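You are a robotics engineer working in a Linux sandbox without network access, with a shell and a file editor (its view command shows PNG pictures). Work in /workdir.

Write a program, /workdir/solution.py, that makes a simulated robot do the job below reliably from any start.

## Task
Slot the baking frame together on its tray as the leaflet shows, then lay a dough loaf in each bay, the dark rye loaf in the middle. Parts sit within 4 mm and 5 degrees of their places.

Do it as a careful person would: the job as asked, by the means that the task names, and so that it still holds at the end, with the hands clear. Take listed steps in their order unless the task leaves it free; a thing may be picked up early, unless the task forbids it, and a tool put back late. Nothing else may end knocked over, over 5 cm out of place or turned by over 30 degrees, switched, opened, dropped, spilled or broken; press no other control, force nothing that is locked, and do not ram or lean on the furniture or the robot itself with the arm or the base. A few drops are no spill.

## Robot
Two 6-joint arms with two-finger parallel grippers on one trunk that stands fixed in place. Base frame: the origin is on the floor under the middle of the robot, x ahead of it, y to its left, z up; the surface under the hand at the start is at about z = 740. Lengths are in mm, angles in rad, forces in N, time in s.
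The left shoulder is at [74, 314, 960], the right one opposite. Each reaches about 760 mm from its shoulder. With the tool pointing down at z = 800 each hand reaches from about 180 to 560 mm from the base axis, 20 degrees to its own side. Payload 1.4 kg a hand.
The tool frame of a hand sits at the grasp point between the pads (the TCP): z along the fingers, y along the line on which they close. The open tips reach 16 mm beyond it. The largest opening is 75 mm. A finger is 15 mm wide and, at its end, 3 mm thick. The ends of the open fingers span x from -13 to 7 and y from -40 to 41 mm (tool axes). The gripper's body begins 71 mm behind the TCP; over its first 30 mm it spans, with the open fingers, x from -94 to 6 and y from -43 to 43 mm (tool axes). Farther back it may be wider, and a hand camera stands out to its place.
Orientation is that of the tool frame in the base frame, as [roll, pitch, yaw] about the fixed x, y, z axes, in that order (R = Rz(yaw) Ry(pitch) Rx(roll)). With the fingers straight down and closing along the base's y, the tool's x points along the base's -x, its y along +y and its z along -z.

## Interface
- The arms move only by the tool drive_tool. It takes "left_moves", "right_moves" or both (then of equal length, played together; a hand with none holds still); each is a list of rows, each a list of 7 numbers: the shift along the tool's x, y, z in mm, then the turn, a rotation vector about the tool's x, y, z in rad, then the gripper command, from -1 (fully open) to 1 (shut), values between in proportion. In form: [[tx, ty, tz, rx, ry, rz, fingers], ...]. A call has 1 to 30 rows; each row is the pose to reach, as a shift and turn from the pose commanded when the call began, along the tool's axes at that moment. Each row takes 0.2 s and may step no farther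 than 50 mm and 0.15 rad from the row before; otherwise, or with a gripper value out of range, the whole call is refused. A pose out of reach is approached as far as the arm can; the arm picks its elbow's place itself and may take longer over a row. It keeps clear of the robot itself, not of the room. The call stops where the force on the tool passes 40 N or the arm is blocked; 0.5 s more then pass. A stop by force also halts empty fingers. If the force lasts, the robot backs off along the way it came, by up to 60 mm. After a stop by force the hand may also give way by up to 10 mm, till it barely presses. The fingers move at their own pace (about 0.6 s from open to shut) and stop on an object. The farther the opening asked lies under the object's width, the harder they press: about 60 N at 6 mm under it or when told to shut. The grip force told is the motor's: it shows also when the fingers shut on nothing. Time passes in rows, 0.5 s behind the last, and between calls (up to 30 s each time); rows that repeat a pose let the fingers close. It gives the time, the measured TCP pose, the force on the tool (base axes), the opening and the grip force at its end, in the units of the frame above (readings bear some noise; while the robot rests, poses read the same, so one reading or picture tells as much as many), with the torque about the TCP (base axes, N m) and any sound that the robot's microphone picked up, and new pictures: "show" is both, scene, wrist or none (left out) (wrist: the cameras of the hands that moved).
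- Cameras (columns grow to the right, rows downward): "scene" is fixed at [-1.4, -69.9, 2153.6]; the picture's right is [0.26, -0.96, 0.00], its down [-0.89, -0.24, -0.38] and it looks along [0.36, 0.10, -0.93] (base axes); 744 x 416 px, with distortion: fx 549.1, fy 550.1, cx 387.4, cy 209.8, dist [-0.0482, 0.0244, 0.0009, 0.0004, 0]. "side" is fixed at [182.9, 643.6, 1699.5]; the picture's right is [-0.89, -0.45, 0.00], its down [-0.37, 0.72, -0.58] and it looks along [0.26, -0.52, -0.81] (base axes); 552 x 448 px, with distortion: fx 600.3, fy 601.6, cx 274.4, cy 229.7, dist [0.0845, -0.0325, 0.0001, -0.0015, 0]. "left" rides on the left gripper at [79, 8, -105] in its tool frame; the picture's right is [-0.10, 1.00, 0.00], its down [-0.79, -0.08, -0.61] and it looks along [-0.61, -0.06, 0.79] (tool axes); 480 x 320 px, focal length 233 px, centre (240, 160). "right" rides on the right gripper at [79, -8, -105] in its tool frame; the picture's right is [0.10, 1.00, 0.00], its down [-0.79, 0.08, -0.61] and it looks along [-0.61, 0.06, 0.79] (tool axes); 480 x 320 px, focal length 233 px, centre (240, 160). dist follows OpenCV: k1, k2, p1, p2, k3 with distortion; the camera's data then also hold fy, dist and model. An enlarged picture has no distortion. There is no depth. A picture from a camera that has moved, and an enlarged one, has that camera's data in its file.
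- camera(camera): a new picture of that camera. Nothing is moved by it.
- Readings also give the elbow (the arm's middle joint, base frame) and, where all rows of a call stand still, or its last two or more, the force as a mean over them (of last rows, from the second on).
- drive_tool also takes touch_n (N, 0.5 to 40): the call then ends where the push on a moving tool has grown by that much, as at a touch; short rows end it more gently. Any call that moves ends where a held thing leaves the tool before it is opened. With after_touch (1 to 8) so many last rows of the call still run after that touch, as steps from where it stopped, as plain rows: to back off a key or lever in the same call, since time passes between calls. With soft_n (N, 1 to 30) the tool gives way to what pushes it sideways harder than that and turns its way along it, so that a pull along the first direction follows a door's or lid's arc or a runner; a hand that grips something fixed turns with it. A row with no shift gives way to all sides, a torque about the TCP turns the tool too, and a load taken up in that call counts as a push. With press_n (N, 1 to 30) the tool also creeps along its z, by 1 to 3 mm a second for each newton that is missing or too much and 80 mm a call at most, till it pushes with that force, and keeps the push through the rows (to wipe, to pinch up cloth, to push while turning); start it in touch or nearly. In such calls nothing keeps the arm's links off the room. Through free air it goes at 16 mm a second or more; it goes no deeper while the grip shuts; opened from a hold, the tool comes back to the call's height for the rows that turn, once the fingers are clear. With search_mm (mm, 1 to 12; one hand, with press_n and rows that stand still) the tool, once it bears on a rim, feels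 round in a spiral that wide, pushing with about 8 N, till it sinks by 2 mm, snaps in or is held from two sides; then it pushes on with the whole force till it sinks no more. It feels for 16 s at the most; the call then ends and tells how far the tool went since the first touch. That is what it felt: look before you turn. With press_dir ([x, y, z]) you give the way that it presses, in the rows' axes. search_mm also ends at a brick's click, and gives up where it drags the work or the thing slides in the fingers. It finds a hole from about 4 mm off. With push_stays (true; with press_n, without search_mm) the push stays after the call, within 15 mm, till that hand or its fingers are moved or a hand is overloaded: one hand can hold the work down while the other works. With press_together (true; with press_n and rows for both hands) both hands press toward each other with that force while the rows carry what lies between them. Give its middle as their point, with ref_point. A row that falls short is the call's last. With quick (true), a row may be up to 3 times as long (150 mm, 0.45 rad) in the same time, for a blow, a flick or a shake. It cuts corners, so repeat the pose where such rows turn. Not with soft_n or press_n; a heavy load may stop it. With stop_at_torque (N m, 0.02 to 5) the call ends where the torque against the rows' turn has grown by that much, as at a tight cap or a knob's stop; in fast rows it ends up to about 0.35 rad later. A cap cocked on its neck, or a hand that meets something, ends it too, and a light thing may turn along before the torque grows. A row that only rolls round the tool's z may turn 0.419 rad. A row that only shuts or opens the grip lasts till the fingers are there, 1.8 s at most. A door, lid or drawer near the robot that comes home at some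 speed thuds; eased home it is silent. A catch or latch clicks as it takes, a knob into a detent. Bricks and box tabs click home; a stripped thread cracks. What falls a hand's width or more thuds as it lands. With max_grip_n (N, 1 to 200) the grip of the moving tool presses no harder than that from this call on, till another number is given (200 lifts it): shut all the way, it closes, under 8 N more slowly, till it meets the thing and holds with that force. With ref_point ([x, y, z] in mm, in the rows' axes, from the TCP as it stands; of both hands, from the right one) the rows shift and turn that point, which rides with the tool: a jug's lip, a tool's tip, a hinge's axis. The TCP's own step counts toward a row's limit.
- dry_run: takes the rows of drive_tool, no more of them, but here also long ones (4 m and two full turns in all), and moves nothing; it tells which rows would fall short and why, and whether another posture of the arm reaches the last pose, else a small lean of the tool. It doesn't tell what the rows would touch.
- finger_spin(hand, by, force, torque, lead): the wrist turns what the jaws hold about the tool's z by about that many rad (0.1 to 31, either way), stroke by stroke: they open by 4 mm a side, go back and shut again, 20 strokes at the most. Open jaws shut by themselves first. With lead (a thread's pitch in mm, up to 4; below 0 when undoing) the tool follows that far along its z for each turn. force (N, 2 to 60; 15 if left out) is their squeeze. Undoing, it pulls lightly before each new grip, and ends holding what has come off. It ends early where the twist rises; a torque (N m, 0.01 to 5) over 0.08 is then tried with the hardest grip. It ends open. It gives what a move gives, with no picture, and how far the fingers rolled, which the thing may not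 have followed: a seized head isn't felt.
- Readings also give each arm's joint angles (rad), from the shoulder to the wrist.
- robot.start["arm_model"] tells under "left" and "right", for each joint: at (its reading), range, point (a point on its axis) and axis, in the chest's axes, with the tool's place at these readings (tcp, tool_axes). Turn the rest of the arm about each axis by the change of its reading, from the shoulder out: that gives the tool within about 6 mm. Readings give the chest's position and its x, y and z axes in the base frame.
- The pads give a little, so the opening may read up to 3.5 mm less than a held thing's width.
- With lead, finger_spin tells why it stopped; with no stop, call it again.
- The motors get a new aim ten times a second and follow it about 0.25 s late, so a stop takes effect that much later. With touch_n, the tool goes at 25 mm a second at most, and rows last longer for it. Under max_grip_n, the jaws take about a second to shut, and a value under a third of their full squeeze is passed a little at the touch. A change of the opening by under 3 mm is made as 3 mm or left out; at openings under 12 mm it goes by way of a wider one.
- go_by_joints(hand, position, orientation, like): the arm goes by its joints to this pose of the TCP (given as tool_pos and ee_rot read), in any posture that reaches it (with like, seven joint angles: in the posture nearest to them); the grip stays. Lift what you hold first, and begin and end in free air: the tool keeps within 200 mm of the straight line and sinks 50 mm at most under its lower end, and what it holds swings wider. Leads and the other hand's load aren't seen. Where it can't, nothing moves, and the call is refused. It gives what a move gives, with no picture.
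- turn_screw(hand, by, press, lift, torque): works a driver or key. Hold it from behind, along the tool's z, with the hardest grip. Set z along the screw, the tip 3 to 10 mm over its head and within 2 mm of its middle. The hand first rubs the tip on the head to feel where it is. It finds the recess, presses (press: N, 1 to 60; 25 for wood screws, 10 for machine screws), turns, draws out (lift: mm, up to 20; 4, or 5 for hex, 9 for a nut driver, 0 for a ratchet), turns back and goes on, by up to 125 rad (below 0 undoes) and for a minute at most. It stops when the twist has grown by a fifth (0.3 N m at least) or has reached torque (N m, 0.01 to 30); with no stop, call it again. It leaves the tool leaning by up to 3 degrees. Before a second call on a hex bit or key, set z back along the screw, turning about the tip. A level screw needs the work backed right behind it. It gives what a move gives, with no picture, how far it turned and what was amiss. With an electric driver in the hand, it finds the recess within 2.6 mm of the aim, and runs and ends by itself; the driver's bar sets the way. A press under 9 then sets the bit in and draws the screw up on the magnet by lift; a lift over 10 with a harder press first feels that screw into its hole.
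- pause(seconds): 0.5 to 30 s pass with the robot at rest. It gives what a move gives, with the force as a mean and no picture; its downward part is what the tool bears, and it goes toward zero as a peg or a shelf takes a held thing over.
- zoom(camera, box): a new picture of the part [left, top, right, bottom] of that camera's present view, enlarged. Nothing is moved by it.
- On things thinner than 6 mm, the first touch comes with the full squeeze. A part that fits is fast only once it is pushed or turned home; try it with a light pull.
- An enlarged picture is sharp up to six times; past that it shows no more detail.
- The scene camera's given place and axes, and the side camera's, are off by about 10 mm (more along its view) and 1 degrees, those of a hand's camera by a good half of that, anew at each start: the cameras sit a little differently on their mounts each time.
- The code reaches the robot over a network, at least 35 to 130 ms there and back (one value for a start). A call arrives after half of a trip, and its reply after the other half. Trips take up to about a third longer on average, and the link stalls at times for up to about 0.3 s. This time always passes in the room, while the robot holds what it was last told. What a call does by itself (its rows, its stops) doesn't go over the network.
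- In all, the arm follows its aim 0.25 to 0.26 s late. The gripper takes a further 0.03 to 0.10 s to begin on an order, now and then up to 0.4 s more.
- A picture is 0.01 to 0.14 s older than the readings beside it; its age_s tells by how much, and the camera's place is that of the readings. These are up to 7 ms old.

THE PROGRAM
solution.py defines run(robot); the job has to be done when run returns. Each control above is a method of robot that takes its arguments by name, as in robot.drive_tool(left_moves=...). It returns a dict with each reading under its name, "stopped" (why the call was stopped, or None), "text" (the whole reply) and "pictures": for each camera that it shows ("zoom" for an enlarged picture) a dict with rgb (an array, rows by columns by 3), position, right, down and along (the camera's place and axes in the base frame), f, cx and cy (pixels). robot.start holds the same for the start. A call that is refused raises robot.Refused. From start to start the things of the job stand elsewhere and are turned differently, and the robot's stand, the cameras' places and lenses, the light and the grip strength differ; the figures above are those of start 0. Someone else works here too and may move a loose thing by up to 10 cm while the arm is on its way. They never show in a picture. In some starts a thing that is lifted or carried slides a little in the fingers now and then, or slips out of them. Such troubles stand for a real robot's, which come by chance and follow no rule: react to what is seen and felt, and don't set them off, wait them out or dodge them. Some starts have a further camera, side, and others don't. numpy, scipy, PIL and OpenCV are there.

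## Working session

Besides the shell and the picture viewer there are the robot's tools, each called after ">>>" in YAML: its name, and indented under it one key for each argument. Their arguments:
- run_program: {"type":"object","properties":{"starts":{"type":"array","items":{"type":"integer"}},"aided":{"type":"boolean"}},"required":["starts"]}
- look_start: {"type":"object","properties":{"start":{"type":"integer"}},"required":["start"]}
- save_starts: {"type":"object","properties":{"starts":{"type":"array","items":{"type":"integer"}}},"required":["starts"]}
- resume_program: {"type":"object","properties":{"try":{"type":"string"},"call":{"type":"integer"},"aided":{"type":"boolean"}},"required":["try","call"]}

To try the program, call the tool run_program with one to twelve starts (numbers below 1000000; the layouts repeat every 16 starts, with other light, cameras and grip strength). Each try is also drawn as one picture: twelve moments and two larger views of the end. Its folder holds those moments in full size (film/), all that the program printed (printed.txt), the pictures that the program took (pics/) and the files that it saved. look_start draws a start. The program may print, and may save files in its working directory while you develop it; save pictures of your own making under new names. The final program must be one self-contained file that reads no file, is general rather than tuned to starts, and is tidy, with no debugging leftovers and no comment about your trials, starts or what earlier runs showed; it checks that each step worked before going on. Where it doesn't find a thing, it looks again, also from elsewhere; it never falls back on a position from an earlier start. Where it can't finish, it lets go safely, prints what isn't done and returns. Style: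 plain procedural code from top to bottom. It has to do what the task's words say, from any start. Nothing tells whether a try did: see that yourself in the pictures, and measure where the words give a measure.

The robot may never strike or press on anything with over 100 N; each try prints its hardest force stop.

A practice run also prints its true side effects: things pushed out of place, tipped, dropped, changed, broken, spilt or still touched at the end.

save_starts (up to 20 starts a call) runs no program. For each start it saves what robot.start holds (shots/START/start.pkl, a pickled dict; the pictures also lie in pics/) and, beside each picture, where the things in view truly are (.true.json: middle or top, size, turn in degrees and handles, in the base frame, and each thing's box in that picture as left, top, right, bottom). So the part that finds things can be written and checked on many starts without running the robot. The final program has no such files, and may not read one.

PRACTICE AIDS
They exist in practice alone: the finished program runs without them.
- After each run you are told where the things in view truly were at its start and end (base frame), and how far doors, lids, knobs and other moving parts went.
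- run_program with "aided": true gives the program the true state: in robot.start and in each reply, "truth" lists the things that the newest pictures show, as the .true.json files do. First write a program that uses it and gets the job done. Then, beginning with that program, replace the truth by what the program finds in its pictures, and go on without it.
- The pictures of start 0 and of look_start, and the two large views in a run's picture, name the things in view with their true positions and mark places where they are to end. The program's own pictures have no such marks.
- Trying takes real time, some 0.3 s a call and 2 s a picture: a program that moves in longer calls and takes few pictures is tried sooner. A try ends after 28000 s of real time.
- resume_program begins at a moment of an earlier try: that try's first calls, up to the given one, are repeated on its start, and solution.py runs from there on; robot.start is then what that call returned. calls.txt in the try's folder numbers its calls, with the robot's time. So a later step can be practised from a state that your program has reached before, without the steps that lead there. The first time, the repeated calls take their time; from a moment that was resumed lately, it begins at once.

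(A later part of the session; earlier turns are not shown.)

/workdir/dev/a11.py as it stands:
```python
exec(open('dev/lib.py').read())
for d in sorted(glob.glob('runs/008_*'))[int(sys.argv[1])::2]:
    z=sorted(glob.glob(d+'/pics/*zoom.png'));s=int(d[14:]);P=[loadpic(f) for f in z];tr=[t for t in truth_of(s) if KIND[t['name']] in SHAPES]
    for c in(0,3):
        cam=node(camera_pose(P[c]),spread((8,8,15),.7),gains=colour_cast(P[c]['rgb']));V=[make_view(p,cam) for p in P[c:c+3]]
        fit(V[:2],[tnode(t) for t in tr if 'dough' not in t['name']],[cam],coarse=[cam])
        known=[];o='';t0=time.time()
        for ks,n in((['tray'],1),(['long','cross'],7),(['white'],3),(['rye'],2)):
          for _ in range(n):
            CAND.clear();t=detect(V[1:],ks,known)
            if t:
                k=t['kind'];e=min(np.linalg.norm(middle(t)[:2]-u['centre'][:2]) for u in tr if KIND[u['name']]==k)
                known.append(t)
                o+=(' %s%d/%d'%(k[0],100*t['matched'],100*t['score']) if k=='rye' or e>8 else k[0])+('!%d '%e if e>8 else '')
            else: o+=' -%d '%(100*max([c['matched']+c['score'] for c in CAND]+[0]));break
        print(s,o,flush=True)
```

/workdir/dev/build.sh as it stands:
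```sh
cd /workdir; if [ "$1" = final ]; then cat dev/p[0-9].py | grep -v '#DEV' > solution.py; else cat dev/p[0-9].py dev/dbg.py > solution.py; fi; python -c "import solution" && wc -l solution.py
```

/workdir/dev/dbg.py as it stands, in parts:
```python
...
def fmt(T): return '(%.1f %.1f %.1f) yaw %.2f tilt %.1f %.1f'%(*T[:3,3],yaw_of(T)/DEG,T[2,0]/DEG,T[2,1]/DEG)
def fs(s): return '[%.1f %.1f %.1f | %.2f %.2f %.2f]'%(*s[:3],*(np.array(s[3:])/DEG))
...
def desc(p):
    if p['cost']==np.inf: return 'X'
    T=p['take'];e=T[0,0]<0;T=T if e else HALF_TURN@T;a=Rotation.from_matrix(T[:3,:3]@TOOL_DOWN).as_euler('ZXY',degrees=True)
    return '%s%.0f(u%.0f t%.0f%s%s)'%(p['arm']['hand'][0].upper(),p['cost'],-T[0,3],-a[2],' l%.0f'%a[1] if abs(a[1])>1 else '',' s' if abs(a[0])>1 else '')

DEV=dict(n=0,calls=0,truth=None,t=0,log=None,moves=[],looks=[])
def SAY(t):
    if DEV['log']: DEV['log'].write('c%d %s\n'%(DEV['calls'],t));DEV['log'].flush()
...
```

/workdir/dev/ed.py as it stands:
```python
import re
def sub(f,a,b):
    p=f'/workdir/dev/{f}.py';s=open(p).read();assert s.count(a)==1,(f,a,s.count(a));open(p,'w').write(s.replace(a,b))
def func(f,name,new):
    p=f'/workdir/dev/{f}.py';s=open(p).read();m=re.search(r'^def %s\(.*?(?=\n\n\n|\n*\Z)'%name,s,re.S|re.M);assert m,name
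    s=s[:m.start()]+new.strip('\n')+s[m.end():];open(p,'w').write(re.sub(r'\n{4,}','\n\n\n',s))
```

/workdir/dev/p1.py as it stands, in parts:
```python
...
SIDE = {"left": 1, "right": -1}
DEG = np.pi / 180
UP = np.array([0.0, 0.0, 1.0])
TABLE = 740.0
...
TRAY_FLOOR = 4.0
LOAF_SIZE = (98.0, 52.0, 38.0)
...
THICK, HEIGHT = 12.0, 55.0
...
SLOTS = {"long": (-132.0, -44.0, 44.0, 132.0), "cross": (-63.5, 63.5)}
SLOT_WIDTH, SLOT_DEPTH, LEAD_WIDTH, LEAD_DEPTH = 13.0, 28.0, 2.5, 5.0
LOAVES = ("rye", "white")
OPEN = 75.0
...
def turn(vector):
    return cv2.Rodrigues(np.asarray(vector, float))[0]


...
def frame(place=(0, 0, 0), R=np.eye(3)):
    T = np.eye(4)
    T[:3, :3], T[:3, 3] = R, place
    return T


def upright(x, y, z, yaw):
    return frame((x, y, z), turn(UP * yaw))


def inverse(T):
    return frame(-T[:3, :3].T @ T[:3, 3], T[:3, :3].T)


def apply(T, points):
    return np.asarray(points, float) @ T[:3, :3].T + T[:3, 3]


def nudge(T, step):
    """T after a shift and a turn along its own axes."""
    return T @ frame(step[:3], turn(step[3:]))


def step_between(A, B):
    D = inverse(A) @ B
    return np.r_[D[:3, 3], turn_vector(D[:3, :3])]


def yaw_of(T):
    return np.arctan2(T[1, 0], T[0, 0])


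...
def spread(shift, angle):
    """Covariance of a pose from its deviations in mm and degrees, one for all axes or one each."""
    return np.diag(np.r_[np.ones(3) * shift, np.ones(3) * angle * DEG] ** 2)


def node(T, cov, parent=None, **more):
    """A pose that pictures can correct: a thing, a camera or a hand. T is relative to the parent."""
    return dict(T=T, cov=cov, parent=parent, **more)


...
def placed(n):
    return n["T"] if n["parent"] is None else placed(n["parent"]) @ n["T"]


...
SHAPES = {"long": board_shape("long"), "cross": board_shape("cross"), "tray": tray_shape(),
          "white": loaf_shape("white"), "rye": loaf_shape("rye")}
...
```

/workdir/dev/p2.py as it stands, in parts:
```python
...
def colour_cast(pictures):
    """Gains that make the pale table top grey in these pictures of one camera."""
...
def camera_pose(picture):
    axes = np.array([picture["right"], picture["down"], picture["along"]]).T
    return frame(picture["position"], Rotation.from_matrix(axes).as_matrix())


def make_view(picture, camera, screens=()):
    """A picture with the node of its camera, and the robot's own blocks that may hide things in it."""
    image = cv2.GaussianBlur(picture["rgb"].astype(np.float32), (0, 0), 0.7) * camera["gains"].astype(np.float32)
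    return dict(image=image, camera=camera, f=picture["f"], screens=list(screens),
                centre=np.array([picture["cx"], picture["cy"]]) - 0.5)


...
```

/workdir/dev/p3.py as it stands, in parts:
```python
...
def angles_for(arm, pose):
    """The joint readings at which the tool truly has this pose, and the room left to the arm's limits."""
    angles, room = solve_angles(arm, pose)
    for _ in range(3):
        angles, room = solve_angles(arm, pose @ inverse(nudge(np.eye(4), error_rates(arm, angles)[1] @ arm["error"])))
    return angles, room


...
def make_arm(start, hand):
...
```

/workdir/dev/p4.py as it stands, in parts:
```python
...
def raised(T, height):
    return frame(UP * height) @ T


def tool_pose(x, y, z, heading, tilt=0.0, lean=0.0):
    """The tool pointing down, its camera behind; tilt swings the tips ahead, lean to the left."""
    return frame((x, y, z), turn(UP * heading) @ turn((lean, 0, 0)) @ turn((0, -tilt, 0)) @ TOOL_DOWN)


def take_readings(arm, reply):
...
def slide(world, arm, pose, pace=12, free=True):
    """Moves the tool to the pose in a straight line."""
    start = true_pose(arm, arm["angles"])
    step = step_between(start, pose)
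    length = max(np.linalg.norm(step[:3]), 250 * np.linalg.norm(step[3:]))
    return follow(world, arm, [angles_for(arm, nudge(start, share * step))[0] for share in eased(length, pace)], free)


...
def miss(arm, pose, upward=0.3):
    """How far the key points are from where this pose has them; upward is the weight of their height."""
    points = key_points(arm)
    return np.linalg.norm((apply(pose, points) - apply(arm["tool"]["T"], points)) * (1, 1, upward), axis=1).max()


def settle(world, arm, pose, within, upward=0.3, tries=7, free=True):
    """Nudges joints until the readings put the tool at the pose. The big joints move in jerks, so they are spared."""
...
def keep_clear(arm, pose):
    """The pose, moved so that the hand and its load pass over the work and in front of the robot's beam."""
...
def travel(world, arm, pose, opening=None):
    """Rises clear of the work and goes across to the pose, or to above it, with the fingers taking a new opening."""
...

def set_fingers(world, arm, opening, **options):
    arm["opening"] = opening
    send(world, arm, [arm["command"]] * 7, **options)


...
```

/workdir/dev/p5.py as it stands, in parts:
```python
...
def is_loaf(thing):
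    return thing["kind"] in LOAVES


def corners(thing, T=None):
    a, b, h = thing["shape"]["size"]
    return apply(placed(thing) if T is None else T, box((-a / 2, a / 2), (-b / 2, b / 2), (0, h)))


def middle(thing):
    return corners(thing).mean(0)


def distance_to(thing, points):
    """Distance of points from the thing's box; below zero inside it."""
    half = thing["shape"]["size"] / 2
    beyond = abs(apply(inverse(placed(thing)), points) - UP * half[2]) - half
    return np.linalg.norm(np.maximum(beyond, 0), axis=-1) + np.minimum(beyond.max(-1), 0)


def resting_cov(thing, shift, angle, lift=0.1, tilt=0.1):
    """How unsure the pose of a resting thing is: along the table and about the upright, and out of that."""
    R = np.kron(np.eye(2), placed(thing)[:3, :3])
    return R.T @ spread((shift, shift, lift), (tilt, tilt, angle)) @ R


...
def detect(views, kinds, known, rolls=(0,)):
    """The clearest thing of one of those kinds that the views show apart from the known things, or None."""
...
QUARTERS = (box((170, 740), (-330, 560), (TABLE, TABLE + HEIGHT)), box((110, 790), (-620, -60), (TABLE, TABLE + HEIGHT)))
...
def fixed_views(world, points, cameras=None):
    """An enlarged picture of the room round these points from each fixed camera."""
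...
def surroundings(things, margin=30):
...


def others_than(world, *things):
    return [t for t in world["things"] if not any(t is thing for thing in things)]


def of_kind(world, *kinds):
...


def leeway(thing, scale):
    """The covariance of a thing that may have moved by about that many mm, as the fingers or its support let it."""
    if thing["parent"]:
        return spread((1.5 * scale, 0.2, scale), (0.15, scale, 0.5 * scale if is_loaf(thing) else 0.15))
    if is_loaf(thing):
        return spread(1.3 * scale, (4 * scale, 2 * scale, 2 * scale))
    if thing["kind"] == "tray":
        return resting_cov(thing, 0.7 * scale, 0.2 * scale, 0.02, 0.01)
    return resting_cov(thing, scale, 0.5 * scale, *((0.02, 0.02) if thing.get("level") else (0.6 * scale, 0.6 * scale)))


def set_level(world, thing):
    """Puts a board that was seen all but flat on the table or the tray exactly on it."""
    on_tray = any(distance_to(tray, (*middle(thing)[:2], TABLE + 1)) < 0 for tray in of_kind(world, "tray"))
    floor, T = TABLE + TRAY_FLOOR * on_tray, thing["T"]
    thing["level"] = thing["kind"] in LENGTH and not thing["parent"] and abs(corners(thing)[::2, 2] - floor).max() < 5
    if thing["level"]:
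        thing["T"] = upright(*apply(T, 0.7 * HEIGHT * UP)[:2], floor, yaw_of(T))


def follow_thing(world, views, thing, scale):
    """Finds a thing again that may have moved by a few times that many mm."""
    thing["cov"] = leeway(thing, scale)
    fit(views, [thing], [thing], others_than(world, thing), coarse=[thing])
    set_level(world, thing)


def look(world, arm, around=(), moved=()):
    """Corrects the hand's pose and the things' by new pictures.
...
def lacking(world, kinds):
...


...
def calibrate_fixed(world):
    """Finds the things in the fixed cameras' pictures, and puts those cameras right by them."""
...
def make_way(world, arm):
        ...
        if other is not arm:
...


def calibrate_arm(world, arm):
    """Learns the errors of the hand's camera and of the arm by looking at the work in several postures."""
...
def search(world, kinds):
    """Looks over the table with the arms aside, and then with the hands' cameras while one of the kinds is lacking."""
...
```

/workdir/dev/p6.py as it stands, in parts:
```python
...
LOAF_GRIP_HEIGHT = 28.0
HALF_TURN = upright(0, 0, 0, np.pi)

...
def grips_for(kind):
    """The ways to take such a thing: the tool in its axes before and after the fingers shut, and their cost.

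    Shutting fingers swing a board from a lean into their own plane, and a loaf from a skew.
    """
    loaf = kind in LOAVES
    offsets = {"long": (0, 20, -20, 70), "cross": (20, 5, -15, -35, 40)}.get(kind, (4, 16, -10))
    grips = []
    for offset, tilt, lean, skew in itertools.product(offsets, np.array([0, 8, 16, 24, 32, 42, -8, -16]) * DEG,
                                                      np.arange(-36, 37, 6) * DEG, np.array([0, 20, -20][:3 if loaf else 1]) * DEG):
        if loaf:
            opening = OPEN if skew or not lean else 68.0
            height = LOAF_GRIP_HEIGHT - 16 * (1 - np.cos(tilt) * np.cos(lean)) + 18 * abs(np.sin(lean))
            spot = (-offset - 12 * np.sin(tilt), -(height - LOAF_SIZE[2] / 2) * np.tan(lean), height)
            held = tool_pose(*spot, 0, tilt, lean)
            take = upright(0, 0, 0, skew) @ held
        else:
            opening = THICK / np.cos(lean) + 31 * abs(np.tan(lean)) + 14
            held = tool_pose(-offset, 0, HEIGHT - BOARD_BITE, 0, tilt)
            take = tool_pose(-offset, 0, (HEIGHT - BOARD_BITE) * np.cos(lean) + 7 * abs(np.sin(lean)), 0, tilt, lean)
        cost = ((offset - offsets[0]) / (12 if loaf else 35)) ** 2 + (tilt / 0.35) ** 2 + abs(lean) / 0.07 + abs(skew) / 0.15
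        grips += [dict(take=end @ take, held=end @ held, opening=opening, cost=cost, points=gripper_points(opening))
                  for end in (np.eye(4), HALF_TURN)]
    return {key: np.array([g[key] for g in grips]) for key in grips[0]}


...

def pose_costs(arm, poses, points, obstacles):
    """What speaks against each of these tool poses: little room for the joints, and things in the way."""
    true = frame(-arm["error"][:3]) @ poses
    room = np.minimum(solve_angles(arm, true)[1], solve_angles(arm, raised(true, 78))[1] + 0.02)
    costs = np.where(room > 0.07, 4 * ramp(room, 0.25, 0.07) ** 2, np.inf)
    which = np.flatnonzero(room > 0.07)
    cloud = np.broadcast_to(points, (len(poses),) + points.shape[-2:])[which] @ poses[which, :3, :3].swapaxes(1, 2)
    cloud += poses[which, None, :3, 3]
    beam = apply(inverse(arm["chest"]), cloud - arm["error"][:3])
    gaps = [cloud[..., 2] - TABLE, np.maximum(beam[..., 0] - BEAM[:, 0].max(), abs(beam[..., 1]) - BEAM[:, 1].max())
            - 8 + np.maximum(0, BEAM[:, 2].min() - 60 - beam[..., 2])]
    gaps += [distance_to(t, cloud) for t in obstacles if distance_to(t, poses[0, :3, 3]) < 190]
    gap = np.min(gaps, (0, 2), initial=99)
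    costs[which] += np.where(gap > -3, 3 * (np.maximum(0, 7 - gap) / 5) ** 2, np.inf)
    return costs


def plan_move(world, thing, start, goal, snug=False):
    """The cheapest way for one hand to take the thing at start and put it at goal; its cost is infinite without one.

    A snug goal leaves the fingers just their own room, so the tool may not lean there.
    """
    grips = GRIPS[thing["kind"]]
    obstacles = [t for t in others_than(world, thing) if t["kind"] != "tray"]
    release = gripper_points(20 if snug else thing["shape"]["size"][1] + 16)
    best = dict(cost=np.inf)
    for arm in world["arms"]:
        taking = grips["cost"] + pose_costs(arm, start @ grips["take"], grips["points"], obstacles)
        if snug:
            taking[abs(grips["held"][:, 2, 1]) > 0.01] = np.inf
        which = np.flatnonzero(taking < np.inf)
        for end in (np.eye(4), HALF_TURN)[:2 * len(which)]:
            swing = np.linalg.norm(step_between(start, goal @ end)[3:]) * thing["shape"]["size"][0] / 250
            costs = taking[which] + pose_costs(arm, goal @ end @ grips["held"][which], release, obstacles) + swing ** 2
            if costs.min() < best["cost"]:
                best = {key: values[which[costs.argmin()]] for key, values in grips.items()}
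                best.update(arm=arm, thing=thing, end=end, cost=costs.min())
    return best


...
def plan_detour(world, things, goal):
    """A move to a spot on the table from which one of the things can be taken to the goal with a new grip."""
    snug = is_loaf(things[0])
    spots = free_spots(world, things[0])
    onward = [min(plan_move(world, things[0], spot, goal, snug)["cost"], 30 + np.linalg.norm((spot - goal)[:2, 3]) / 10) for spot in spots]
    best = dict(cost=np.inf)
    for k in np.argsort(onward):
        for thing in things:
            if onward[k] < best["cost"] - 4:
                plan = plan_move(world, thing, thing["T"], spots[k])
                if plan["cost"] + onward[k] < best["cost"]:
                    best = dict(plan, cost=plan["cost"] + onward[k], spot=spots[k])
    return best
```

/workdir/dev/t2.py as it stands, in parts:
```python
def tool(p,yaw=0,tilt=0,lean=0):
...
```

```bash
cd /workdir && python - <<'E'
exec(open('/workdir/dev/ed.py').read())
# ---- p4
func('p4','set_fingers','''
def set_fingers(world, arm, *openings, **options):
    """Takes the fingers through these openings with the arm at rest."""
    moves = []
    for before, opening in zip((arm["width"],) + openings, openings):
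        moves += [[0.0] * 6 + [float(1 - 2 * opening / OPEN)]] * min(7, 3 + int(abs(opening - before) / 8))
    arm["opening"] = openings[-1]
    reply = world["robot"].drive_tool(**{arm["hand"] + "_moves": moves}, **options)
    take_readings(arm, reply)
    if reply["stopped"]:
        arm.update(command=arm["angles"], anchored=False)
''')
sub('p4','''def tool_pose(''','''def backed(tool, height):
    """The tool drawn back along its fingers till it is that much higher."""
    return tool @ frame(UP * height / min(tool[2, 2], -0.5))


def tool_pose(''')
# ---- p5
func('p5','leeway','''
def leeway(thing, scale):
    """The covariance of a thing that may have moved by about that many mm, as the fingers or its support let it."""
    if thing["parent"]:
        return spread((1.5 * scale, 0.2, scale), (0.15, scale, 0.5 * scale if is_loaf(thing) else 0.15))
    if thing["kind"] == "tray":
        return resting_cov(thing, 0.7 * scale, 0.2 * scale, 0.02, 0.01)
    if thing.get("level"):
        return resting_cov(thing, scale, (2 if is_loaf(thing) else 0.5) * scale, 0.02, 0.02)
    if is_loaf(thing):
        return spread(1.3 * scale, (4 * scale, 2 * scale, 2 * scale))
    return resting_cov(thing, scale, 0.5 * scale, 0.6 * scale, 0.6 * scale)
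''')
func('p5','set_level','''
def set_level(world, thing):
    """Puts a board that was seen all but flat on the table or the tray exactly on it, and a loaf on the tray too."""
    on_tray = any(distance_to(tray, (*middle(thing)[:2], TABLE + 1)) < 0 for tray in of_kind(world, "tray"))
    floor, T = TABLE + TRAY_FLOOR * on_tray, thing["T"]
    if is_loaf(thing):
        near = on_tray and abs(middle(thing)[2] - LOAF_SIZE[2] / 2 - floor) < 9
    else:
        near = thing["kind"] != "tray" and abs(corners(thing)[::2, 2] - floor).max() < 5
    thing["level"] = near and not thing["parent"]
    if thing["level"]:
        thing["T"] = upright(*apply(T, 0.6 * thing["shape"]["size"][2] * UP)[:2], floor, yaw_of(T))
''')
func('p5','is_seen','''
def is_seen(thing, share=0.55):
    return thing["matched"] > share and thing["found"] > 0.7 * share * thing["shown"]
''')
# ---- p6
sub('p6','''            opening = OPEN if skew or not lean else 68.0
            height = LOAF_GRIP_HEIGHT - 16 * (1 - np.cos(tilt) * np.cos(lean)) + 18 * abs(np.sin(lean))''',
'''            opening = OPEN if skew or not lean else 61.0
            height = LOAF_GRIP_HEIGHT - 16 * (1 - np.cos(tilt) * np.cos(lean)) + max(0, opening / 2 * abs(np.sin(lean)) - 8)''')
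sub('p6','''def pose_costs(''','''def stance(thing):
    """The pose in which a thing is taken. How far a loaf has rolled shows too little to go by it."""
    T = thing["T"]
    if not is_loaf(thing):
        return T
    return frame(middle(thing), turn(UP * yaw_of(T)) @ turn((0, -np.arcsin(T[2, 0]), 0))) @ frame(-UP * LOAF_SIZE[2] / 2)


def pose_costs(''')
sub('p6','plan_move(world, thing, thing["T"], spots[k])','plan_move(world, thing, stance(thing), spots[k])')
E
cat > dev/p7.py <<'E'


# ---------------------------------------------------------------- taking and putting

LOAF_SQUEEZE = 3.5
LOAF_RELEASE = 56.0
LOAF_PAT = 49.0
FLAT = np.array([1, 1, 0, 0, 0, 1])


def offset(thing, goal):
    """The step from the goal to the thing, whichever way round it lies."""
    T = placed(thing)
    return step_between(goal, T @ (HALF_TURN if T[:3, 0] @ goal[:3, 0] < 0 else np.eye(4)))


def let_go(world, arm, opening):
    thing, arm["held"] = arm["held"], None
    thing.update(T=placed(thing), parent=None, shape=SHAPES[thing["kind"]])
    set_fingers(world, arm, opening)


def withdraw(world, arm):
    slide(world, arm, backed(arm["tool"]["T"], 40), 7, free=False)
    slide(world, arm, keep_clear(arm, arm["tool"]["T"]), free=False)


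def keeps_hold(world, arm):
    """Tells whether the thing is still between the fingers; if not, it is no longer known where it is."""
    if arm["held"] and not 0.55 < arm["width"] / arm["held"]["shape"]["size"][1] < 1.3:
        SAY("DROPPED width %.1f" % arm["width"])  #DEV
        world["things"] = others_than(world, arm["held"])
        let_go(world, arm, min(OPEN, arm["width"] + 12))
        withdraw(world, arm)
    return arm["held"] is not None


def take(world, plan):
    """Shuts the fingers on the thing. Tells whether it was where it should be and is now between them."""
    arm, thing = plan["arm"], plan["thing"]

    def aim(height):
        return backed(stance(thing) @ plan["take"], height)

    make_way(world, arm)
    travel(world, arm, aim(60), plan["opening"])
    look(world, arm, [thing], [thing])
    if not is_seen(thing) or angles_for(arm, aim(0))[1] < 0:
        return False
    for height in (corners(thing)[:, 2].max() + 7 - apply(aim(0), plan["points"])[:, 2].min(), 0):
        slide(world, arm, aim(height), 8, height > 0)
        look(world, arm)
        if not is_seen(thing, 0.45 if height else 0.3):
            return False
        settle(world, arm, aim(height), 1.6, 0.3 if height else 0.8, 4, height > 0)
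    SAY("grip miss %.1f" % miss(arm, aim(0), 1))  #DEV
    if miss(arm, aim(0), 1) > 8:
        return False
    set_fingers(world, arm, 0, max_grip_n=LOAF_SQUEEZE if is_loaf(thing) else 200)
    slip = step_between(inverse(plan["held"]), inverse(arm["tool"]["T"]) @ aim(0) @ inverse(plan["held"]))
    thing.update(T=nudge(inverse(plan["held"]), slip * (1, 0, 1, 0, 1, 0)), parent=arm["tool"], level=False)
    if is_loaf(thing):
        shape, squash = thing["shape"], (1.02, (arm["width"] + 1) / LOAF_SIZE[1], 1.02)
        thing["shape"] = dict(shape, hull=shape["hull"] * squash, blocks=shape["blocks"] * squash)
    arm["held"] = thing
    return keeps_hold(world, arm)


def watch(world, arm, around, widely=False):
    """Looks at the held thing and the things around its goal, and follows those that have slid."""
    views = look(world, arm, [arm["held"]] + around, [arm["held"]] * widely)
    for thing in [t for t in [arm["held"]] + around if t["found"] < (0.45 if is_loaf(t) else 0.62) * t["shown"]]:
        before = dict(thing)
        follow_thing(world, views, thing, 6 if thing["parent"] else 3)
        SAY("stray %s %d/%d -> %d/%d %s" % (thing["kind"], before["found"], before["shown"], thing["found"], thing["shown"], fs(step_between(before["T"], thing["T"]))))  #DEV
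        if thing["found"] < before["found"] + 0.1 * before["shown"]:
            thing.update(before)
    return all(is_seen(t) for t in around if t["kind"] != "cross" and t["shown"] > 60)


def guide(world, arm, goal, around, within, upward):
    """Brings the held thing to the pose that goal() tells, by looking and trimming. Tells whether all went well."""
    thing = arm["held"]
    for _ in range(3):
        if not keeps_hold(world, arm) or (placed(thing) - goal())[2, 3] > 9:
            return False
        settle(world, arm, goal() @ inverse(thing["T"]), 0.55 * within, upward)
        if not keeps_hold(world, arm) or not watch(world, arm, around):
            return False
        SAY("z%d miss %.1f %s" % (goal()[2, 3], miss(arm, goal() @ inverse(thing["T"])), fs(step_between(goal(), placed(thing)))))  #DEV
        if miss(arm, goal() @ inverse(thing["T"])) < within:
            break
    return True


def put(world, plan, goal, around):
    """Carries the held thing to the pose that goal() tells and lowers it there. Tells whether it got there."""
    arm, thing = plan["arm"], plan["thing"]

    def aim(height):
        return raised(goal() @ plan["end"], height) @ inverse(thing["T"])

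    if angles_for(arm, aim(0))[1] < 0:
        return False
    travel(world, arm, aim(0))
    if not keeps_hold(world, arm) or not watch(world, arm, around, True):
        return False
    SAY("in hand " + fs(step_between(inverse(plan["held"]), thing["T"])) + " w%.1f" % arm["width"])  #DEV
    if not around:
        stages = [(4 if is_loaf(thing) else 2, 4.0)]
    elif is_loaf(thing):
        fall = max(5, HEIGHT + goal()[2, 3] - apply(aim(0), FINGER_WAIST)[2])
        stages = [(fall + 30, 2.0), (fall, 1.6)]
    else:
        stages = [(HEIGHT + 6, 1.8), (SLOT_DEPTH + 6, 1.3)] if thing["kind"] == "cross" else [(22, 2.5), (3.5, 1.3)]
    for stage in stages:
        height, within = stage
        slide(world, arm, aim(height), 6)
        if not guide(world, arm, lambda: aim(height) @ thing["T"], around, within, 0.45 if stage is stages[-1] else 0.3):
            return False
    if around and thing["kind"] == "cross":
        slide(world, arm, aim(-2), 4, free=False)
        if not keeps_hold(world, arm):
            return False
        watch(world, arm, around)
        SAY("seated " + fs(step_between(goal() @ plan["end"], placed(thing))))  #DEV
        return corners(thing)[::2, 2].max() - goal()[2, 3] < 12
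    return True


def bed_in(world, arm, loaf, goal):
    """Pats the loaf that lies between the fingers till it rests flat, and slides it to the middle of its bay."""
    set_fingers(world, arm, *(LOAF_PAT, LOAF_RELEASE) * 3)
    for attempt in range(3):
        look(world, arm, moved=[loaf])
        along, across = offset(loaf, goal)[:2]
        SAY("bed %s %.2f" % (fs(offset(loaf, goal)), loaf["matched"]))  #DEV
        if not is_seen(loaf) or np.hypot(along, across) < 1.6 + 0.3 * attempt:
            return
        set_fingers(world, arm, 0, max_grip_n=LOAF_SQUEEZE)
        aside = apply(inverse(goal), arm["tool"]["T"][:3, 3])[1]
        settle(world, arm, frame(goal[:3, :3] @ (-along, -aside, 0.5)) @ arm["tool"]["T"], 0.8, 0.6, 3, False)
        set_fingers(world, arm, LOAF_RELEASE)


def carry(world, plan, goal, around):
    """Takes a thing to its goal and lets go. If that fails, it ends on the table and all is looked over again."""
    arm, thing = plan["arm"], plan["thing"]
    if take(world, plan):
        home = upright(*placed(thing)[:3, 3], yaw_of(placed(thing)))
        for _ in range(3):
            if arm["held"] and put(world, plan, goal, around):
                let_go(world, arm, (LOAF_RELEASE if around else 64) if is_loaf(thing) else THICK + 20)
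                thing["T"] = upright(*middle(thing)[:2], goal()[2, 3], yaw_of(thing["T"]))
                if around and is_loaf(thing):
                    set_level(world, thing)
                    bed_in(world, arm, thing, goal())
                withdraw(world, arm)
                look(world, arm, [thing] + around, [thing])
                SAY("left at " + fs(offset(thing, goal())))  #DEV
                if is_seen(thing):
                    return
            elif arm["held"]:
                SAY("PUT FAILED")  #DEV
                travel(world, arm, arm["tool"]["T"])
                follow_work(world, arm)
        if keeps_hold(world, arm):
            put(world, dict(plan, end=np.eye(4)), lambda: home, [])
        if keeps_hold(world, arm):
            let_go(world, arm, plan["opening"])
    if miss(arm, keep_clear(arm, arm["tool"]["T"]), 1) > 6:
        withdraw(world, arm)
    SAY("SEARCH")  #DEV
    search(world, ("tray", thing["kind"]))


def drag(world, board, goal, around):
    """Shifts the assembled frame on the tray by one of its cross boards."""
    plan = plan_move(world, board, board["T"], goal, snug=True)
    SAY("== drag " + desc(plan) + fs(offset(board, goal)))  #DEV
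    if plan["cost"] < np.inf:
        arm = plan["arm"]
        if take(world, plan):
            end = HALF_TURN if placed(board)[:3, 0] @ goal[:3, 0] < 0 else np.eye(4)
            guide(world, arm, lambda: raised(goal @ end, 2), around, 1.2, 0.45)
        if keeps_hold(world, arm):
            let_go(world, arm, THICK + 20)
        withdraw(world, arm)
        look(world, arm, around, [board] + [t for t in around if t["kind"] != "tray"])


def nudge_loaf(world, loaf, goal):
    """Reaches into the bay on both sides of a loaf that lies a little off its middle."""
    plan = plan_move(world, loaf, raised(goal, 60), raised(goal, 12), snug=True)
    step = offset(loaf, goal)
    SAY("== nudge " + desc(plan) + fs(step))  #DEV
    if plan["cost"] == np.inf or abs(step[1]) + 15 * abs(step[5]) > 7:
        return
    arm, pose = plan["arm"], goal @ plan["end"] @ plan["held"]
    pose = raised(pose, HEIGHT + goal[2, 3] - apply(pose, FINGER_WAIST)[2])
    make_way(world, arm)
    travel(world, arm, pose, LOAF_RELEASE)
    for height in (25, 0):
        slide(world, arm, backed(pose, height), 5, height > 0)
        look(world, arm)
        settle(world, arm, backed(pose, height), 1.0, 0.3, 4, height > 0)
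    bed_in(world, arm, loaf, goal)
    withdraw(world, arm)
    look(world, arm, [loaf], [loaf])


def follow_work(world, arm):
    """Finds the tray again if it has been moved, and takes what stands on it along."""
    tray = of_kind(world, "tray")[0]
    if not is_seen(tray):
        views = fixed_views(world, QUARTERS[0])
        found = detect(views, ("tray",), [arm["held"]])
        if found:
            shift = found["T"] @ (HALF_TURN if found["T"][:3, 0] @ tray["T"][:3, 0] < 0 else np.eye(4)) @ inverse(tray["T"])
            for thing in [t for t in others_than(world, arm["held"]) if distance_to(tray, t["T"][:3, 3]) < 5]:
                thing["T"] = shift @ thing["T"]
                follow_thing(world, views, thing, 3)


# ---------------------------------------------------------------- the job

FRAME = [("long", y) for y in SLOTS["cross"]] + [("cross", x) for x in SLOTS["long"]]
PLACES = FRAME + [("white", 88.0), ("rye", 0.0), ("white", -88.0)]
NAMES = {"long": "long side", "cross": "cross board", "white": "white loaf", "rye": "rye loaf"}


def place_on_tray(world, kind, at):
    """Where the leaflet has the part: at tells how far from the middle of the tray."""
    T = of_kind(world, "tray")[0]["T"]
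    tray = upright(*T[:2, 3], TABLE + TRAY_FLOOR, yaw_of(T) % np.pi)
    return tray @ (upright(0, at, 0, 0) if kind == "long" else upright(at, 0, 0, np.pi / 2))


def occupant(world, kind, at):
    for thing in of_kind(world, kind):
        step = offset(thing, place_on_tray(world, kind, at))
        if not thing["parent"] and np.hypot(*step[:2]) < 25 and np.linalg.norm(step[3:]) < 0.6:
            return thing
    return None


def misplacement(world, kind, at):
    """The step from the part's place on the tray to the part."""
    thing = occupant(world, kind, at)
    return offset(thing, place_on_tray(world, kind, at)) if thing and thing["level"] else np.full(6, np.inf)


def goal_for(world, kind, at):
    """The part's place, adapted to the long sides that stand already."""
    goal = place_on_tray(world, kind, at)
    sides = [(y, occupant(world, "long", y)) for y in SLOTS["cross"] if kind != "long" or y != at]
    sides = [nudge(place_on_tray(world, "long", y), offset(t, place_on_tray(world, "long", y))) for y, t in sides if t]
    if kind == "long":
        return nudge(goal, 0.6 * step_between(goal, sides[0] @ upright(0, 2 * at, 0, 0)) * FLAT) if sides else goal
    if len(sides) < 2:
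        return goal
    a, b = (apply(T, (at, 0, 0)) for T in sides)
    return upright(*(a + b)[:2] / 2, goal[2, 3], np.arctan2(*(b - a)[[1, 0]]))


def is_seated(world, kind, at, slack):
    """Whether the part sits well enough to go on; slack widens the limits."""
    thing = occupant(world, kind, at)
    if not thing or not thing["level"]:
        return False
    step = offset(thing, goal_for(world, kind, at))
    if is_loaf(thing):
        return min(np.hypot(*step[:2]) + 1, np.hypot(*misplacement(world, kind, at)[:2])) < 2.6 * slack and abs(step[5]) < 3 * DEG * slack
    if kind == "long":
        locked = any(occupant(world, "cross", x) for x in SLOTS["long"])
        return locked or max(abs(step[0]), abs(step[1]) + SLOTS["long"][-1] * abs(step[5])) < 1.6 * slack
    return True


def bring(world, kind, at):
    """Makes one move toward filling a place."""
    if lacking(world, (kind,)):
        search(world, ("tray", kind))
        if not of_kind(world, "tray") or is_seated(world, kind, at, 1):
            return
    there, goal = occupant(world, kind, at), goal_for(world, kind, at)
    if there and is_loaf(there) and there["level"]:
        nudge_loaf(world, there, goal)
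        return
    used = [occupant(world, *place) for place in PLACES if place != (kind, at)]
    things = [t for t in ([there] if there else others_than(world, *used)) if t["kind"] == kind and stance(t)[2, 2] > 0.8]
    if not things:
        return
    goal = raised(goal, 12 * (kind in LOAVES))
    plan = min((plan_move(world, t, stance(t), goal, kind in LOAVES) for t in things), key=lambda p: p["cost"])
    SAY("== %s %s %s" % (kind, at, desc(plan)))  #DEV
    if plan["cost"] < np.inf:
        around = of_kind(world, "tray") + [t for t in used if t and not is_loaf(t)]
        carry(world, plan, lambda: goal_for(world, kind, at), around)
        return
    make_way(world, None)
    plan = plan_detour(world, things, goal)
    SAY("== detour %s %s" % (desc(plan), fmt(plan.get("spot", goal))))  #DEV
    if plan["cost"] < np.inf:
        carry(world, plan, lambda: plan["spot"], [])


def centre_frame(world):
    """Drags the assembled frame to the middle of the tray, if it stands off that."""
    for attempt in range(4):
        steps = {place: misplacement(world, *place) for place in FRAME}
        if not 2.4 + 0.2 * attempt < max(np.hypot(*step[:2]) for step in steps.values()) < np.inf:
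            return
        worst = max((FRAME[2], FRAME[-1]), key=lambda p: np.hypot(*steps[p][:2]) + SLOTS["cross"][1] * abs(steps[p][5]))
        around = of_kind(world, "tray") + [occupant(world, *place) for place in FRAME if place != worst]
        drag(world, occupant(world, *worst), place_on_tray(world, *worst), around)


def assemble(world):
    """Fills the places in their order, and goes back to any whose part doesn't sit well."""
    tries = dict.fromkeys(PLACES, 0)
    checked = False
    while of_kind(world, "tray"):
        place = next((p for p in PLACES if not is_seated(world, *p, 1 + 0.1 * tries[p])), None)
        if place is None and not checked:
            search(world, ("tray",))
            checked = True
        elif place is None or tries[place] >= 8:
            return
        else:
            tries[place] += 1
            bring(world, *place)
            if place in FRAME and of_kind(world, "tray"):
                centre_frame(world)
            checked = False


def report(world):
    if not of_kind(world, "tray"):
        print("Not done: the tray was not found.")
        return
    steps = [(kind, at, misplacement(world, kind, at)) for kind, at in PLACES]
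    SAY("FINAL " + " ".join("%s(%.1f %.1f %.1f)" % (k[0], s[0], s[1], s[5] / DEG) for k, _, s in steps))  #DEV
    undone = ["the %s %+.0f mm from the tray's middle" % (NAMES[kind], at)
              for kind, at, step in steps if np.hypot(*step[:2]) > 4 or abs(step[5]) > 5 * DEG]
    print("Not in place: " + "; ".join(undone) + "." if undone else "The frame is together and the loaves are in their bays.")


def set_down(world, arm):
    """Lowers what the hand holds till it rests on something, and lets go."""
    down = -arm["tool"]["T"][2, :3]
    heights = np.arange(0, max(1, corners(arm["held"])[:, 2].min() - TABLE), 5)[:30]
    moves = [[*(height * down).tolist(), 0, 0, 0, 1] for height in heights]
    take_readings(arm, world["robot"].drive_tool(**{arm["hand"] + "_moves": moves}, touch_n=15))
    arm.update(command=arm["angles"], anchored=False)
    let_go(world, arm, min(OPEN, arm["width"] + 12))
    withdraw(world, arm)


def run(robot):
    start = robot.start
    world = dict(robot=robot, arms=[make_arm(start, hand) for hand in SIDE], things=[], cameras=[])
    for name in ("scene", "side"):
        if name in start["pictures"]:
            picture = start["pictures"][name]
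            camera = node(camera_pose(picture), spread((8, 8, 15), 0.7), name=name, gains=colour_cast([picture]))
            camera["whole"] = make_view(picture, camera)
            world["cameras"].append(camera)
    try:
        make_way(world, None)
        calibrate_fixed(world)
        for arm in world["arms"]:
            calibrate_arm(world, arm)
        if lacking(world, ("tray", "long", "cross")):
            search(world, ("tray", "long", "cross"))
        if world["things"]:
            world["ground"] = surroundings(world["things"], 15)[:, :2]
            assemble(world)
    except robot.Refused as refusal:
        print("The robot refused a call:", refusal)
        for arm in world["arms"]:
            if arm["held"]:
                set_down(world, arm)
    make_way(world, None)
    report(world)
E
python - <<'E'
exec(open('/workdir/dev/ed.py').read())
sub('p6','HALF_TURN = ','FINGER_WAIST = (6, 0, -17)  # up to here the fingers, open round a loaf, fit into a bay\nHALF_TURN = ')
sub('p6','taking[abs(grips["held"][:, 2, 1]) > 0.01] = np.inf','taking[abs(grips["take"][:, 2, 1]) > 0.01] = np.inf')
E
sh dev/build.sh; sed -i "s/colour_cast(P\[c\]\['rgb'\])/colour_cast([P[c]])/" dev/a11.py; (python dev/a11.py 0 > /tmp/o0 &  python dev/a11.py 1 > /tmp/o1; wait); cat /tmp/o0 /tmp/o1
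```

```text
1673 solution.py
1 tlclccc -0 ww -0  r81/94 -92 
1 tllcccc -0 ww -0  r80/92 -82 
12 tlclccc -0 ww -0  r81/92 -94 
12 tlclcc -0 ww -0  r82/95 -63 
25 tclcclc -0 ww -0  r65/72 -101 
25 tllcccc -0 ww -0  r79/81 -73 
3 tclclcc -0 ww -0  r71/98 -83 
3 tllccc -0 ww -0  r83/78 -0 
4 tclccl -78 ww -0  -112 
4 tlclcc -0 ww -0  r83/81 -80 
6 tccllcc -0 ww -0  r79/82 -85 
6 tlclcc -0 w w77/104!9  -0  r70/74 -0 
11 tlclccc -0 ww -0  -97 
11  -72 ll -0 w -0  r83/88!10  -0 
18 tcllccc -0 ww -0  r71/79 -87 
18 tllcccc -0 w w83/94!11  -0  r66/70 -79 
29 tcclccl -0 ww -0  r77/89 -85 
29 tllcccc -0 w w82/63!13  -0  r76/79 -81 
31 tlclccc -0 ww -0  r79/98 -89 
31 tllcccc -0 ww -0  r84/93 -81 
5003 tclcclc -0 ww -0  -89 
5003 tllcccc -0 ww -0  -90 
8 tcclccl -0 ww -0  r83/116 -90 
8 tlccclc -0 ww -0  r83/108 -79 
```

>>> run_program:
  starts: [28,17,0,2,9,11]
  aided: true

```text
start 28: the program ran to its end; ended at 1246 s after 778 calls; force stops 0; side effects: none; picture: runs/012_start28/film.png
truly, at the start (base frame, mm): frame baking tray middle [478.0, -84.0, 748.0], turned -97.0 degrees; long frame side middle [646.0, -115.0, 767.0], turned -95.0 degrees; long frame side middle [690.0, -92.0, 767.0], turned -90.0 degrees; frame cross board middle [544.0, 129.0, 767.0], turned -2.0 degrees; frame cross board middle [565.0, 177.0, 767.0], turned 2.0 degrees; frame cross board middle [604.0, 248.0, 767.0], turned -5.0 degrees; frame cross board middle [513.0, 339.0, 767.0], turned 25.0 degrees; rye dough loaf middle [392.0, -478.0, 765.0], turned -80.0 degrees; white dough loaf middle [456.0, -342.0, 771.0], turned -77.0 degrees; white dough loaf middle [694.0, -362.0, 767.0], turned -107.0 degrees; floured loaf board middle [541.0, -398.0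, 746.0], turned -84.0 degrees
truly, at the end (base frame, mm): frame baking tray middle [478.0, -101.0, 748.0], turned -99.0 degrees; long frame side middle [538.0, -112.0, 771.0], turned -100.0 degrees; long frame side middle [412.0, -91.0, 771.0], turned -100.0 degrees; frame cross board middle [453.0, -232.0, 771.0], turned -9.0 degrees; frame cross board middle [482.0, -59.0, 771.0], turned -9.0 degrees; frame cross board middle [467.0, -145.0, 771.0], turned -10.0 degrees; frame cross board middle [497.0, 29.0, 771.0], turned -10.0 degrees; rye dough loaf middle [475.0, -102.0, 763.0], turned -10.0 degrees; white dough loaf middle [498.0, -15.0, 763.0], turned -10.0 degrees; white dough loaf middle [694.0, -362.0, 767.0], turned -107.0 degrees
Not in place: the cross board -132 mm from the tray's middle; the white loaf +88 mm from the tray's middle; the rye loaf +0 mm from the tray's middle; the white loaf -88 mm from the tray's middle.
calls 778 real 1344

start 17: the program ran to its end; ended at 446 s after 259 calls; force stops 0; side effects: none; picture: runs/012_start17/film.png
truly, at the start (base frame, mm): frame baking tray middle [383.0, -108.0, 748.0], turned 87.0 degrees; long frame side middle [520.0, -115.0, 767.0], turned -93.0 degrees; long frame side middle [574.0, -4.0, 767.0], turned -92.0 degrees; frame cross board middle [338.0, 110.0, 767.0], turned -3.0 degrees; frame cross board middle [522.0, 191.0, 767.0], turned 3.0 degrees; frame cross board middle [405.0, 241.0, 767.0], turned -4.0 degrees; frame cross board middle [452.0, 332.0, 767.0], turned 26.0 degrees; rye dough loaf middle [285.0, -390.0, 765.0], turned 112.0 degrees; white dough loaf middle [482.0, -369.0, 771.0], turned -120.0 degrees; white dough loaf middle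 [626.0, -378.0, 765.0], turned 159.0 degrees; floured loaf board middle [454.0, -412.0, 746.0], turned -82.0 degrees
truly, at the end (base frame, mm): frame baking tray middle [383.0, -108.0, 748.0], turned 87.0 degrees; long frame side middle [415.0, -110.0, 750.0], turned -93.0 degrees; long frame side middle [307.0, -96.0, 771.0], turned -94.0 degrees; frame cross board middle [338.0, 110.0, 767.0], turned -3.0 degrees; frame cross board middle [522.0, 191.0, 767.0], turned 3.0 degrees; frame cross board middle [405.0, 241.0, 767.0], turned -4.0 degrees; frame cross board middle [452.0, 332.0, 767.0], turned 26.0 degrees; rye dough loaf middle [285.0, -390.0, 765.0], turned 112.0 degrees; white dough loaf middle [482.0, -369.0, 771.0], turned -120.0 degrees; white dough loaf middle [626.0, -378.0, 765.0], turned 159.0 degrees; floured loaf board middle [454.0, -412.0, 746.0], turned -82.0 degrees
Not in place: the long side -64 mm from the tray's middle; the long side +64 mm from the tray's middle; the cross board -132 mm from the tray's middle; the cross board -44 mm from the tray's middle; the cross board +44 mm from the tray's middle; the cross board +132 mm from the tray's middle; the white loaf +88 mm from the tray's middle; the rye loaf +0 mm from the tray's middle; the white loaf -88 mm from the tray's middle.
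calls 259 real 503

start 0: the program ran to its end; ended at 1326 s after 796 calls; force stops 1, the hardest at 71 N; side effects: none; picture: runs/012_start0/film.png
truly, at the start (base frame, mm): frame baking tray middle [451.0, 9.0, 748.0], turned -95.0 degrees; long frame side middle [605.0, 35.0, 767.0], turned -92.0 degrees; long frame side middle [651.0, 74.0, 767.0], turned -88.0 degrees; frame cross board middle [465.0, 236.0, 767.0], turned 2.0 degrees; frame cross board middle [426.0, 304.0, 767.0], turned 0.0 degrees; frame cross board middle [476.0, 346.0, 767.0], turned 4.0 degrees; frame cross board middle [486.0, 422.0, 767.0], turned 18.0 degrees; rye dough loaf middle [386.0, -242.0, 771.0], turned -83.0 degrees; white dough loaf middle [543.0, -290.0, 771.0], turned 139.0 degrees; white dough loaf middle [703.0, -278.0, 759.0], turned 150.0 degrees; floured loaf board middle [515.0, -283.0, 746.0], turned -86.0 degrees
truly, at the end (base frame, mm): frame baking tray middle [452.0, 8.0, 748.0], turned -95.0 degrees; long frame side middle [511.0, -1.0, 771.0], turned -96.0 degrees; long frame side middle [384.0, 12.0, 771.0], turned -96.0 degrees; frame cross board middle [433.0, -126.0, 771.0], turned -6.0 degrees; frame cross board middle [442.0, -38.0, 771.0], turned -6.0 degrees; frame cross board middle [452.0, 49.0, 772.0], turned -6.0 degrees; frame cross board middle [461.0, 136.0, 771.0], turned -6.0 degrees; rye dough loaf middle [455.0, 7.0, 763.0], turned 0.0 degrees; white dough loaf middle [465.0, 92.0, 763.0], turned 176.0 degrees; white dough loaf middle [446.0, -80.0, 763.0], turned 176.0 degrees
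Not in place: the long side -64 mm from the tray's middle; the long side +64 mm from the tray's middle; the cross board -132 mm from the tray's middle; the cross board +44 mm from the tray's middle; the cross board +132 mm from the tray's middle; the white loaf +88 mm from the tray's middle; the rye loaf +0 mm from the tray's middle.
calls 796 real 1369

start 2: the program ran to its end; ended at 773 s after 525 calls; force stops 0; side effects: none; picture: runs/012_start2/film.png
truly, at the start (base frame, mm): frame baking tray middle [434.0, 6.0, 748.0], turned -87.0 degrees; long frame side middle [586.0, -40.0, 767.0], turned -96.0 degrees; long frame side middle [665.0, -44.0, 767.0], turned -77.0 degrees; frame cross board middle [525.0, 231.0, 767.0], turned -11.0 degrees; frame cross board middle [493.0, 283.0, 767.0], turned 6.0 degrees; frame cross board middle [489.0, 346.0, 767.0], turned -7.0 degrees; frame cross board middle [490.0, 427.0, 767.0], turned -22.0 degrees; rye dough loaf middle [411.0, -290.0, 771.0], turned 58.0 degrees; white dough loaf middle [530.0, -312.0, 771.0], turned -92.0 degrees; white dough loaf middle [712.0, -313.0, 759.0], turned 133.0 degrees; floured loaf board middle [530.0, -312.0, 746.0], turned -87.0 degrees
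truly, at the end (base frame, mm): frame baking tray middle [434.0, 6.0, 748.0], turned -87.0 degrees; long frame side middle [496.0, 9.0, 771.0], turned -87.0 degrees; long frame side middle [370.0, 4.0, 771.0], turned -87.0 degrees; frame cross board middle [427.0, 138.0, 772.0], turned 3.0 degrees; frame cross board middle [435.0, -38.0, 772.0], turned 2.0 degrees; frame cross board middle [439.0, -125.0, 771.0], turned 2.0 degrees; frame cross board middle [431.0, 51.0, 771.0], turned 2.0 degrees; rye dough loaf middle [437.0, -6.0, 763.0], turned 7.0 degrees; white dough loaf middle [429.0, 94.0, 763.0], turned -178.0 degrees; white dough loaf middle [712.0, -313.0, 759.0], turned 133.0 degrees
Not in place: the rye loaf +0 mm from the tray's middle; the white loaf -88 mm from the tray's middle.
calls 525 real 845

start 9: the program ran to its end; ended at 371 s after 184 calls; force stops 0; side effects: none; picture: runs/012_start9/film.png
truly, at the start (base frame, mm): frame baking tray middle [492.0, 57.0, 748.0], turned -101.0 degrees; long frame side middle [659.0, 72.0, 767.0], turned -90.0 degrees; long frame side middle [704.0, 71.0, 767.0], turned -92.0 degrees; frame cross board middle [480.0, 270.0, 767.0], turned 0.0 degrees; frame cross board middle [557.0, 330.0, 767.0], turned -13.0 degrees; frame cross board middle [550.0, 382.0, 767.0], turned 3.0 degrees; frame cross board middle [469.0, 433.0, 767.0], turned 9.0 degrees; rye dough loaf middle [433.0, -232.0, 771.0], turned -126.0 degrees; white dough loaf middle [661.0, -195.0, 771.0], turned 7.0 degrees; white dough loaf middle [680.0, -320.0, 771.0], turned 17.0 degrees; floured loaf board middle [559.0, -260.0, 746.0], turned -98.0 degrees
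truly, at the end (base frame, mm): frame baking tray middle [492.0, 57.0, 748.0], turned -101.0 degrees; long frame side middle [522.0, 52.0, 750.0], turned -100.0 degrees; long frame side middle [424.0, 75.0, 771.0], turned -100.0 degrees; frame cross board middle [480.0, 270.0, 767.0], turned 0.0 degrees; frame cross board middle [557.0, 330.0, 767.0], turned -13.0 degrees; frame cross board middle [550.0, 382.0, 767.0], turned 3.0 degrees; frame cross board middle [469.0, 433.0, 767.0], turned 9.0 degrees; rye dough loaf middle [433.0, -232.0, 771.0], turned -126.0 degrees; white dough loaf middle [661.0, -195.0, 771.0], turned 7.0 degrees; white dough loaf middle [680.0, -320.0, 771.0], turned 17.0 degrees
Not in place: the long side -64 mm from the tray's middle; the long side +64 mm from the tray's middle; the cross board -132 mm from the tray's middle; the cross board -44 mm from the tray's middle; the cross board +44 mm from the tray's middle; the cross board +132 mm from the tray's middle; the white loaf +88 mm from the tray's middle; the rye loaf +0 mm from the tray's middle; the white loaf -88 mm from the tray's middle.
calls 184 real 404

start 11: the program ran to its end; ended at 681 s after 435 calls; force stops 0; side effects: none; picture: runs/012_start11/film.png
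truly, at the start (base frame, mm): frame baking tray middle [307.0, -78.0, 748.0], turned -93.0 degrees; long frame side middle [473.0, -95.0, 767.0], turned -81.0 degrees; long frame side middle [543.0, -47.0, 767.0], turned -89.0 degrees; frame cross board middle [304.0, 168.0, 767.0], turned 15.0 degrees; frame cross board middle [365.0, 231.0, 767.0], turned -9.0 degrees; frame cross board middle [341.0, 297.0, 767.0], turned -2.0 degrees; frame cross board middle [279.0, 385.0, 767.0], turned 37.0 degrees; rye dough loaf middle [162.0, -447.0, 759.0], turned 2.0 degrees; white dough loaf middle [309.0, -290.0, 766.0], turned -174.0 degrees; white dough loaf middle [447.0, -437.0, 771.0], turned 55.0 degrees; floured loaf board middle [344.0, -388.0, 746.0], turned -83.0 degrees
truly, at the end (base frame, mm): frame baking tray middle [307.0, -78.0, 748.0], turned -93.0 degrees; long frame side middle [371.0, -78.0, 771.0], turned -92.0 degrees; long frame side middle [244.0, -74.0, 771.0], turned -92.0 degrees; frame cross board middle [302.0, -207.0, 772.0], turned -1.0 degrees; frame cross board middle [309.0, -32.0, 771.0], turned -1.0 degrees; frame cross board middle [305.0, -120.0, 772.0], turned -1.0 degrees; frame cross board middle [313.0, 56.0, 771.0], turned -1.0 degrees; rye dough loaf middle [307.0, -76.0, 763.0], turned 0.0 degrees; white dough loaf middle [314.0, 10.0, 763.0], turned 179.0 degrees; white dough loaf middle [304.0, -163.0, 763.0], turned 1.0 degrees; floured loaf board middle [344.0, -388.0, 746.0], turned -83.0 degrees
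Not in place: the long side -64 mm from the tray's middle.
calls 435 real 829
```

```bash
cd /workdir && ls runs | tail -6
```

```text
012_start0
012_start11
012_start17
012_start2
012_start28
012_start9
```

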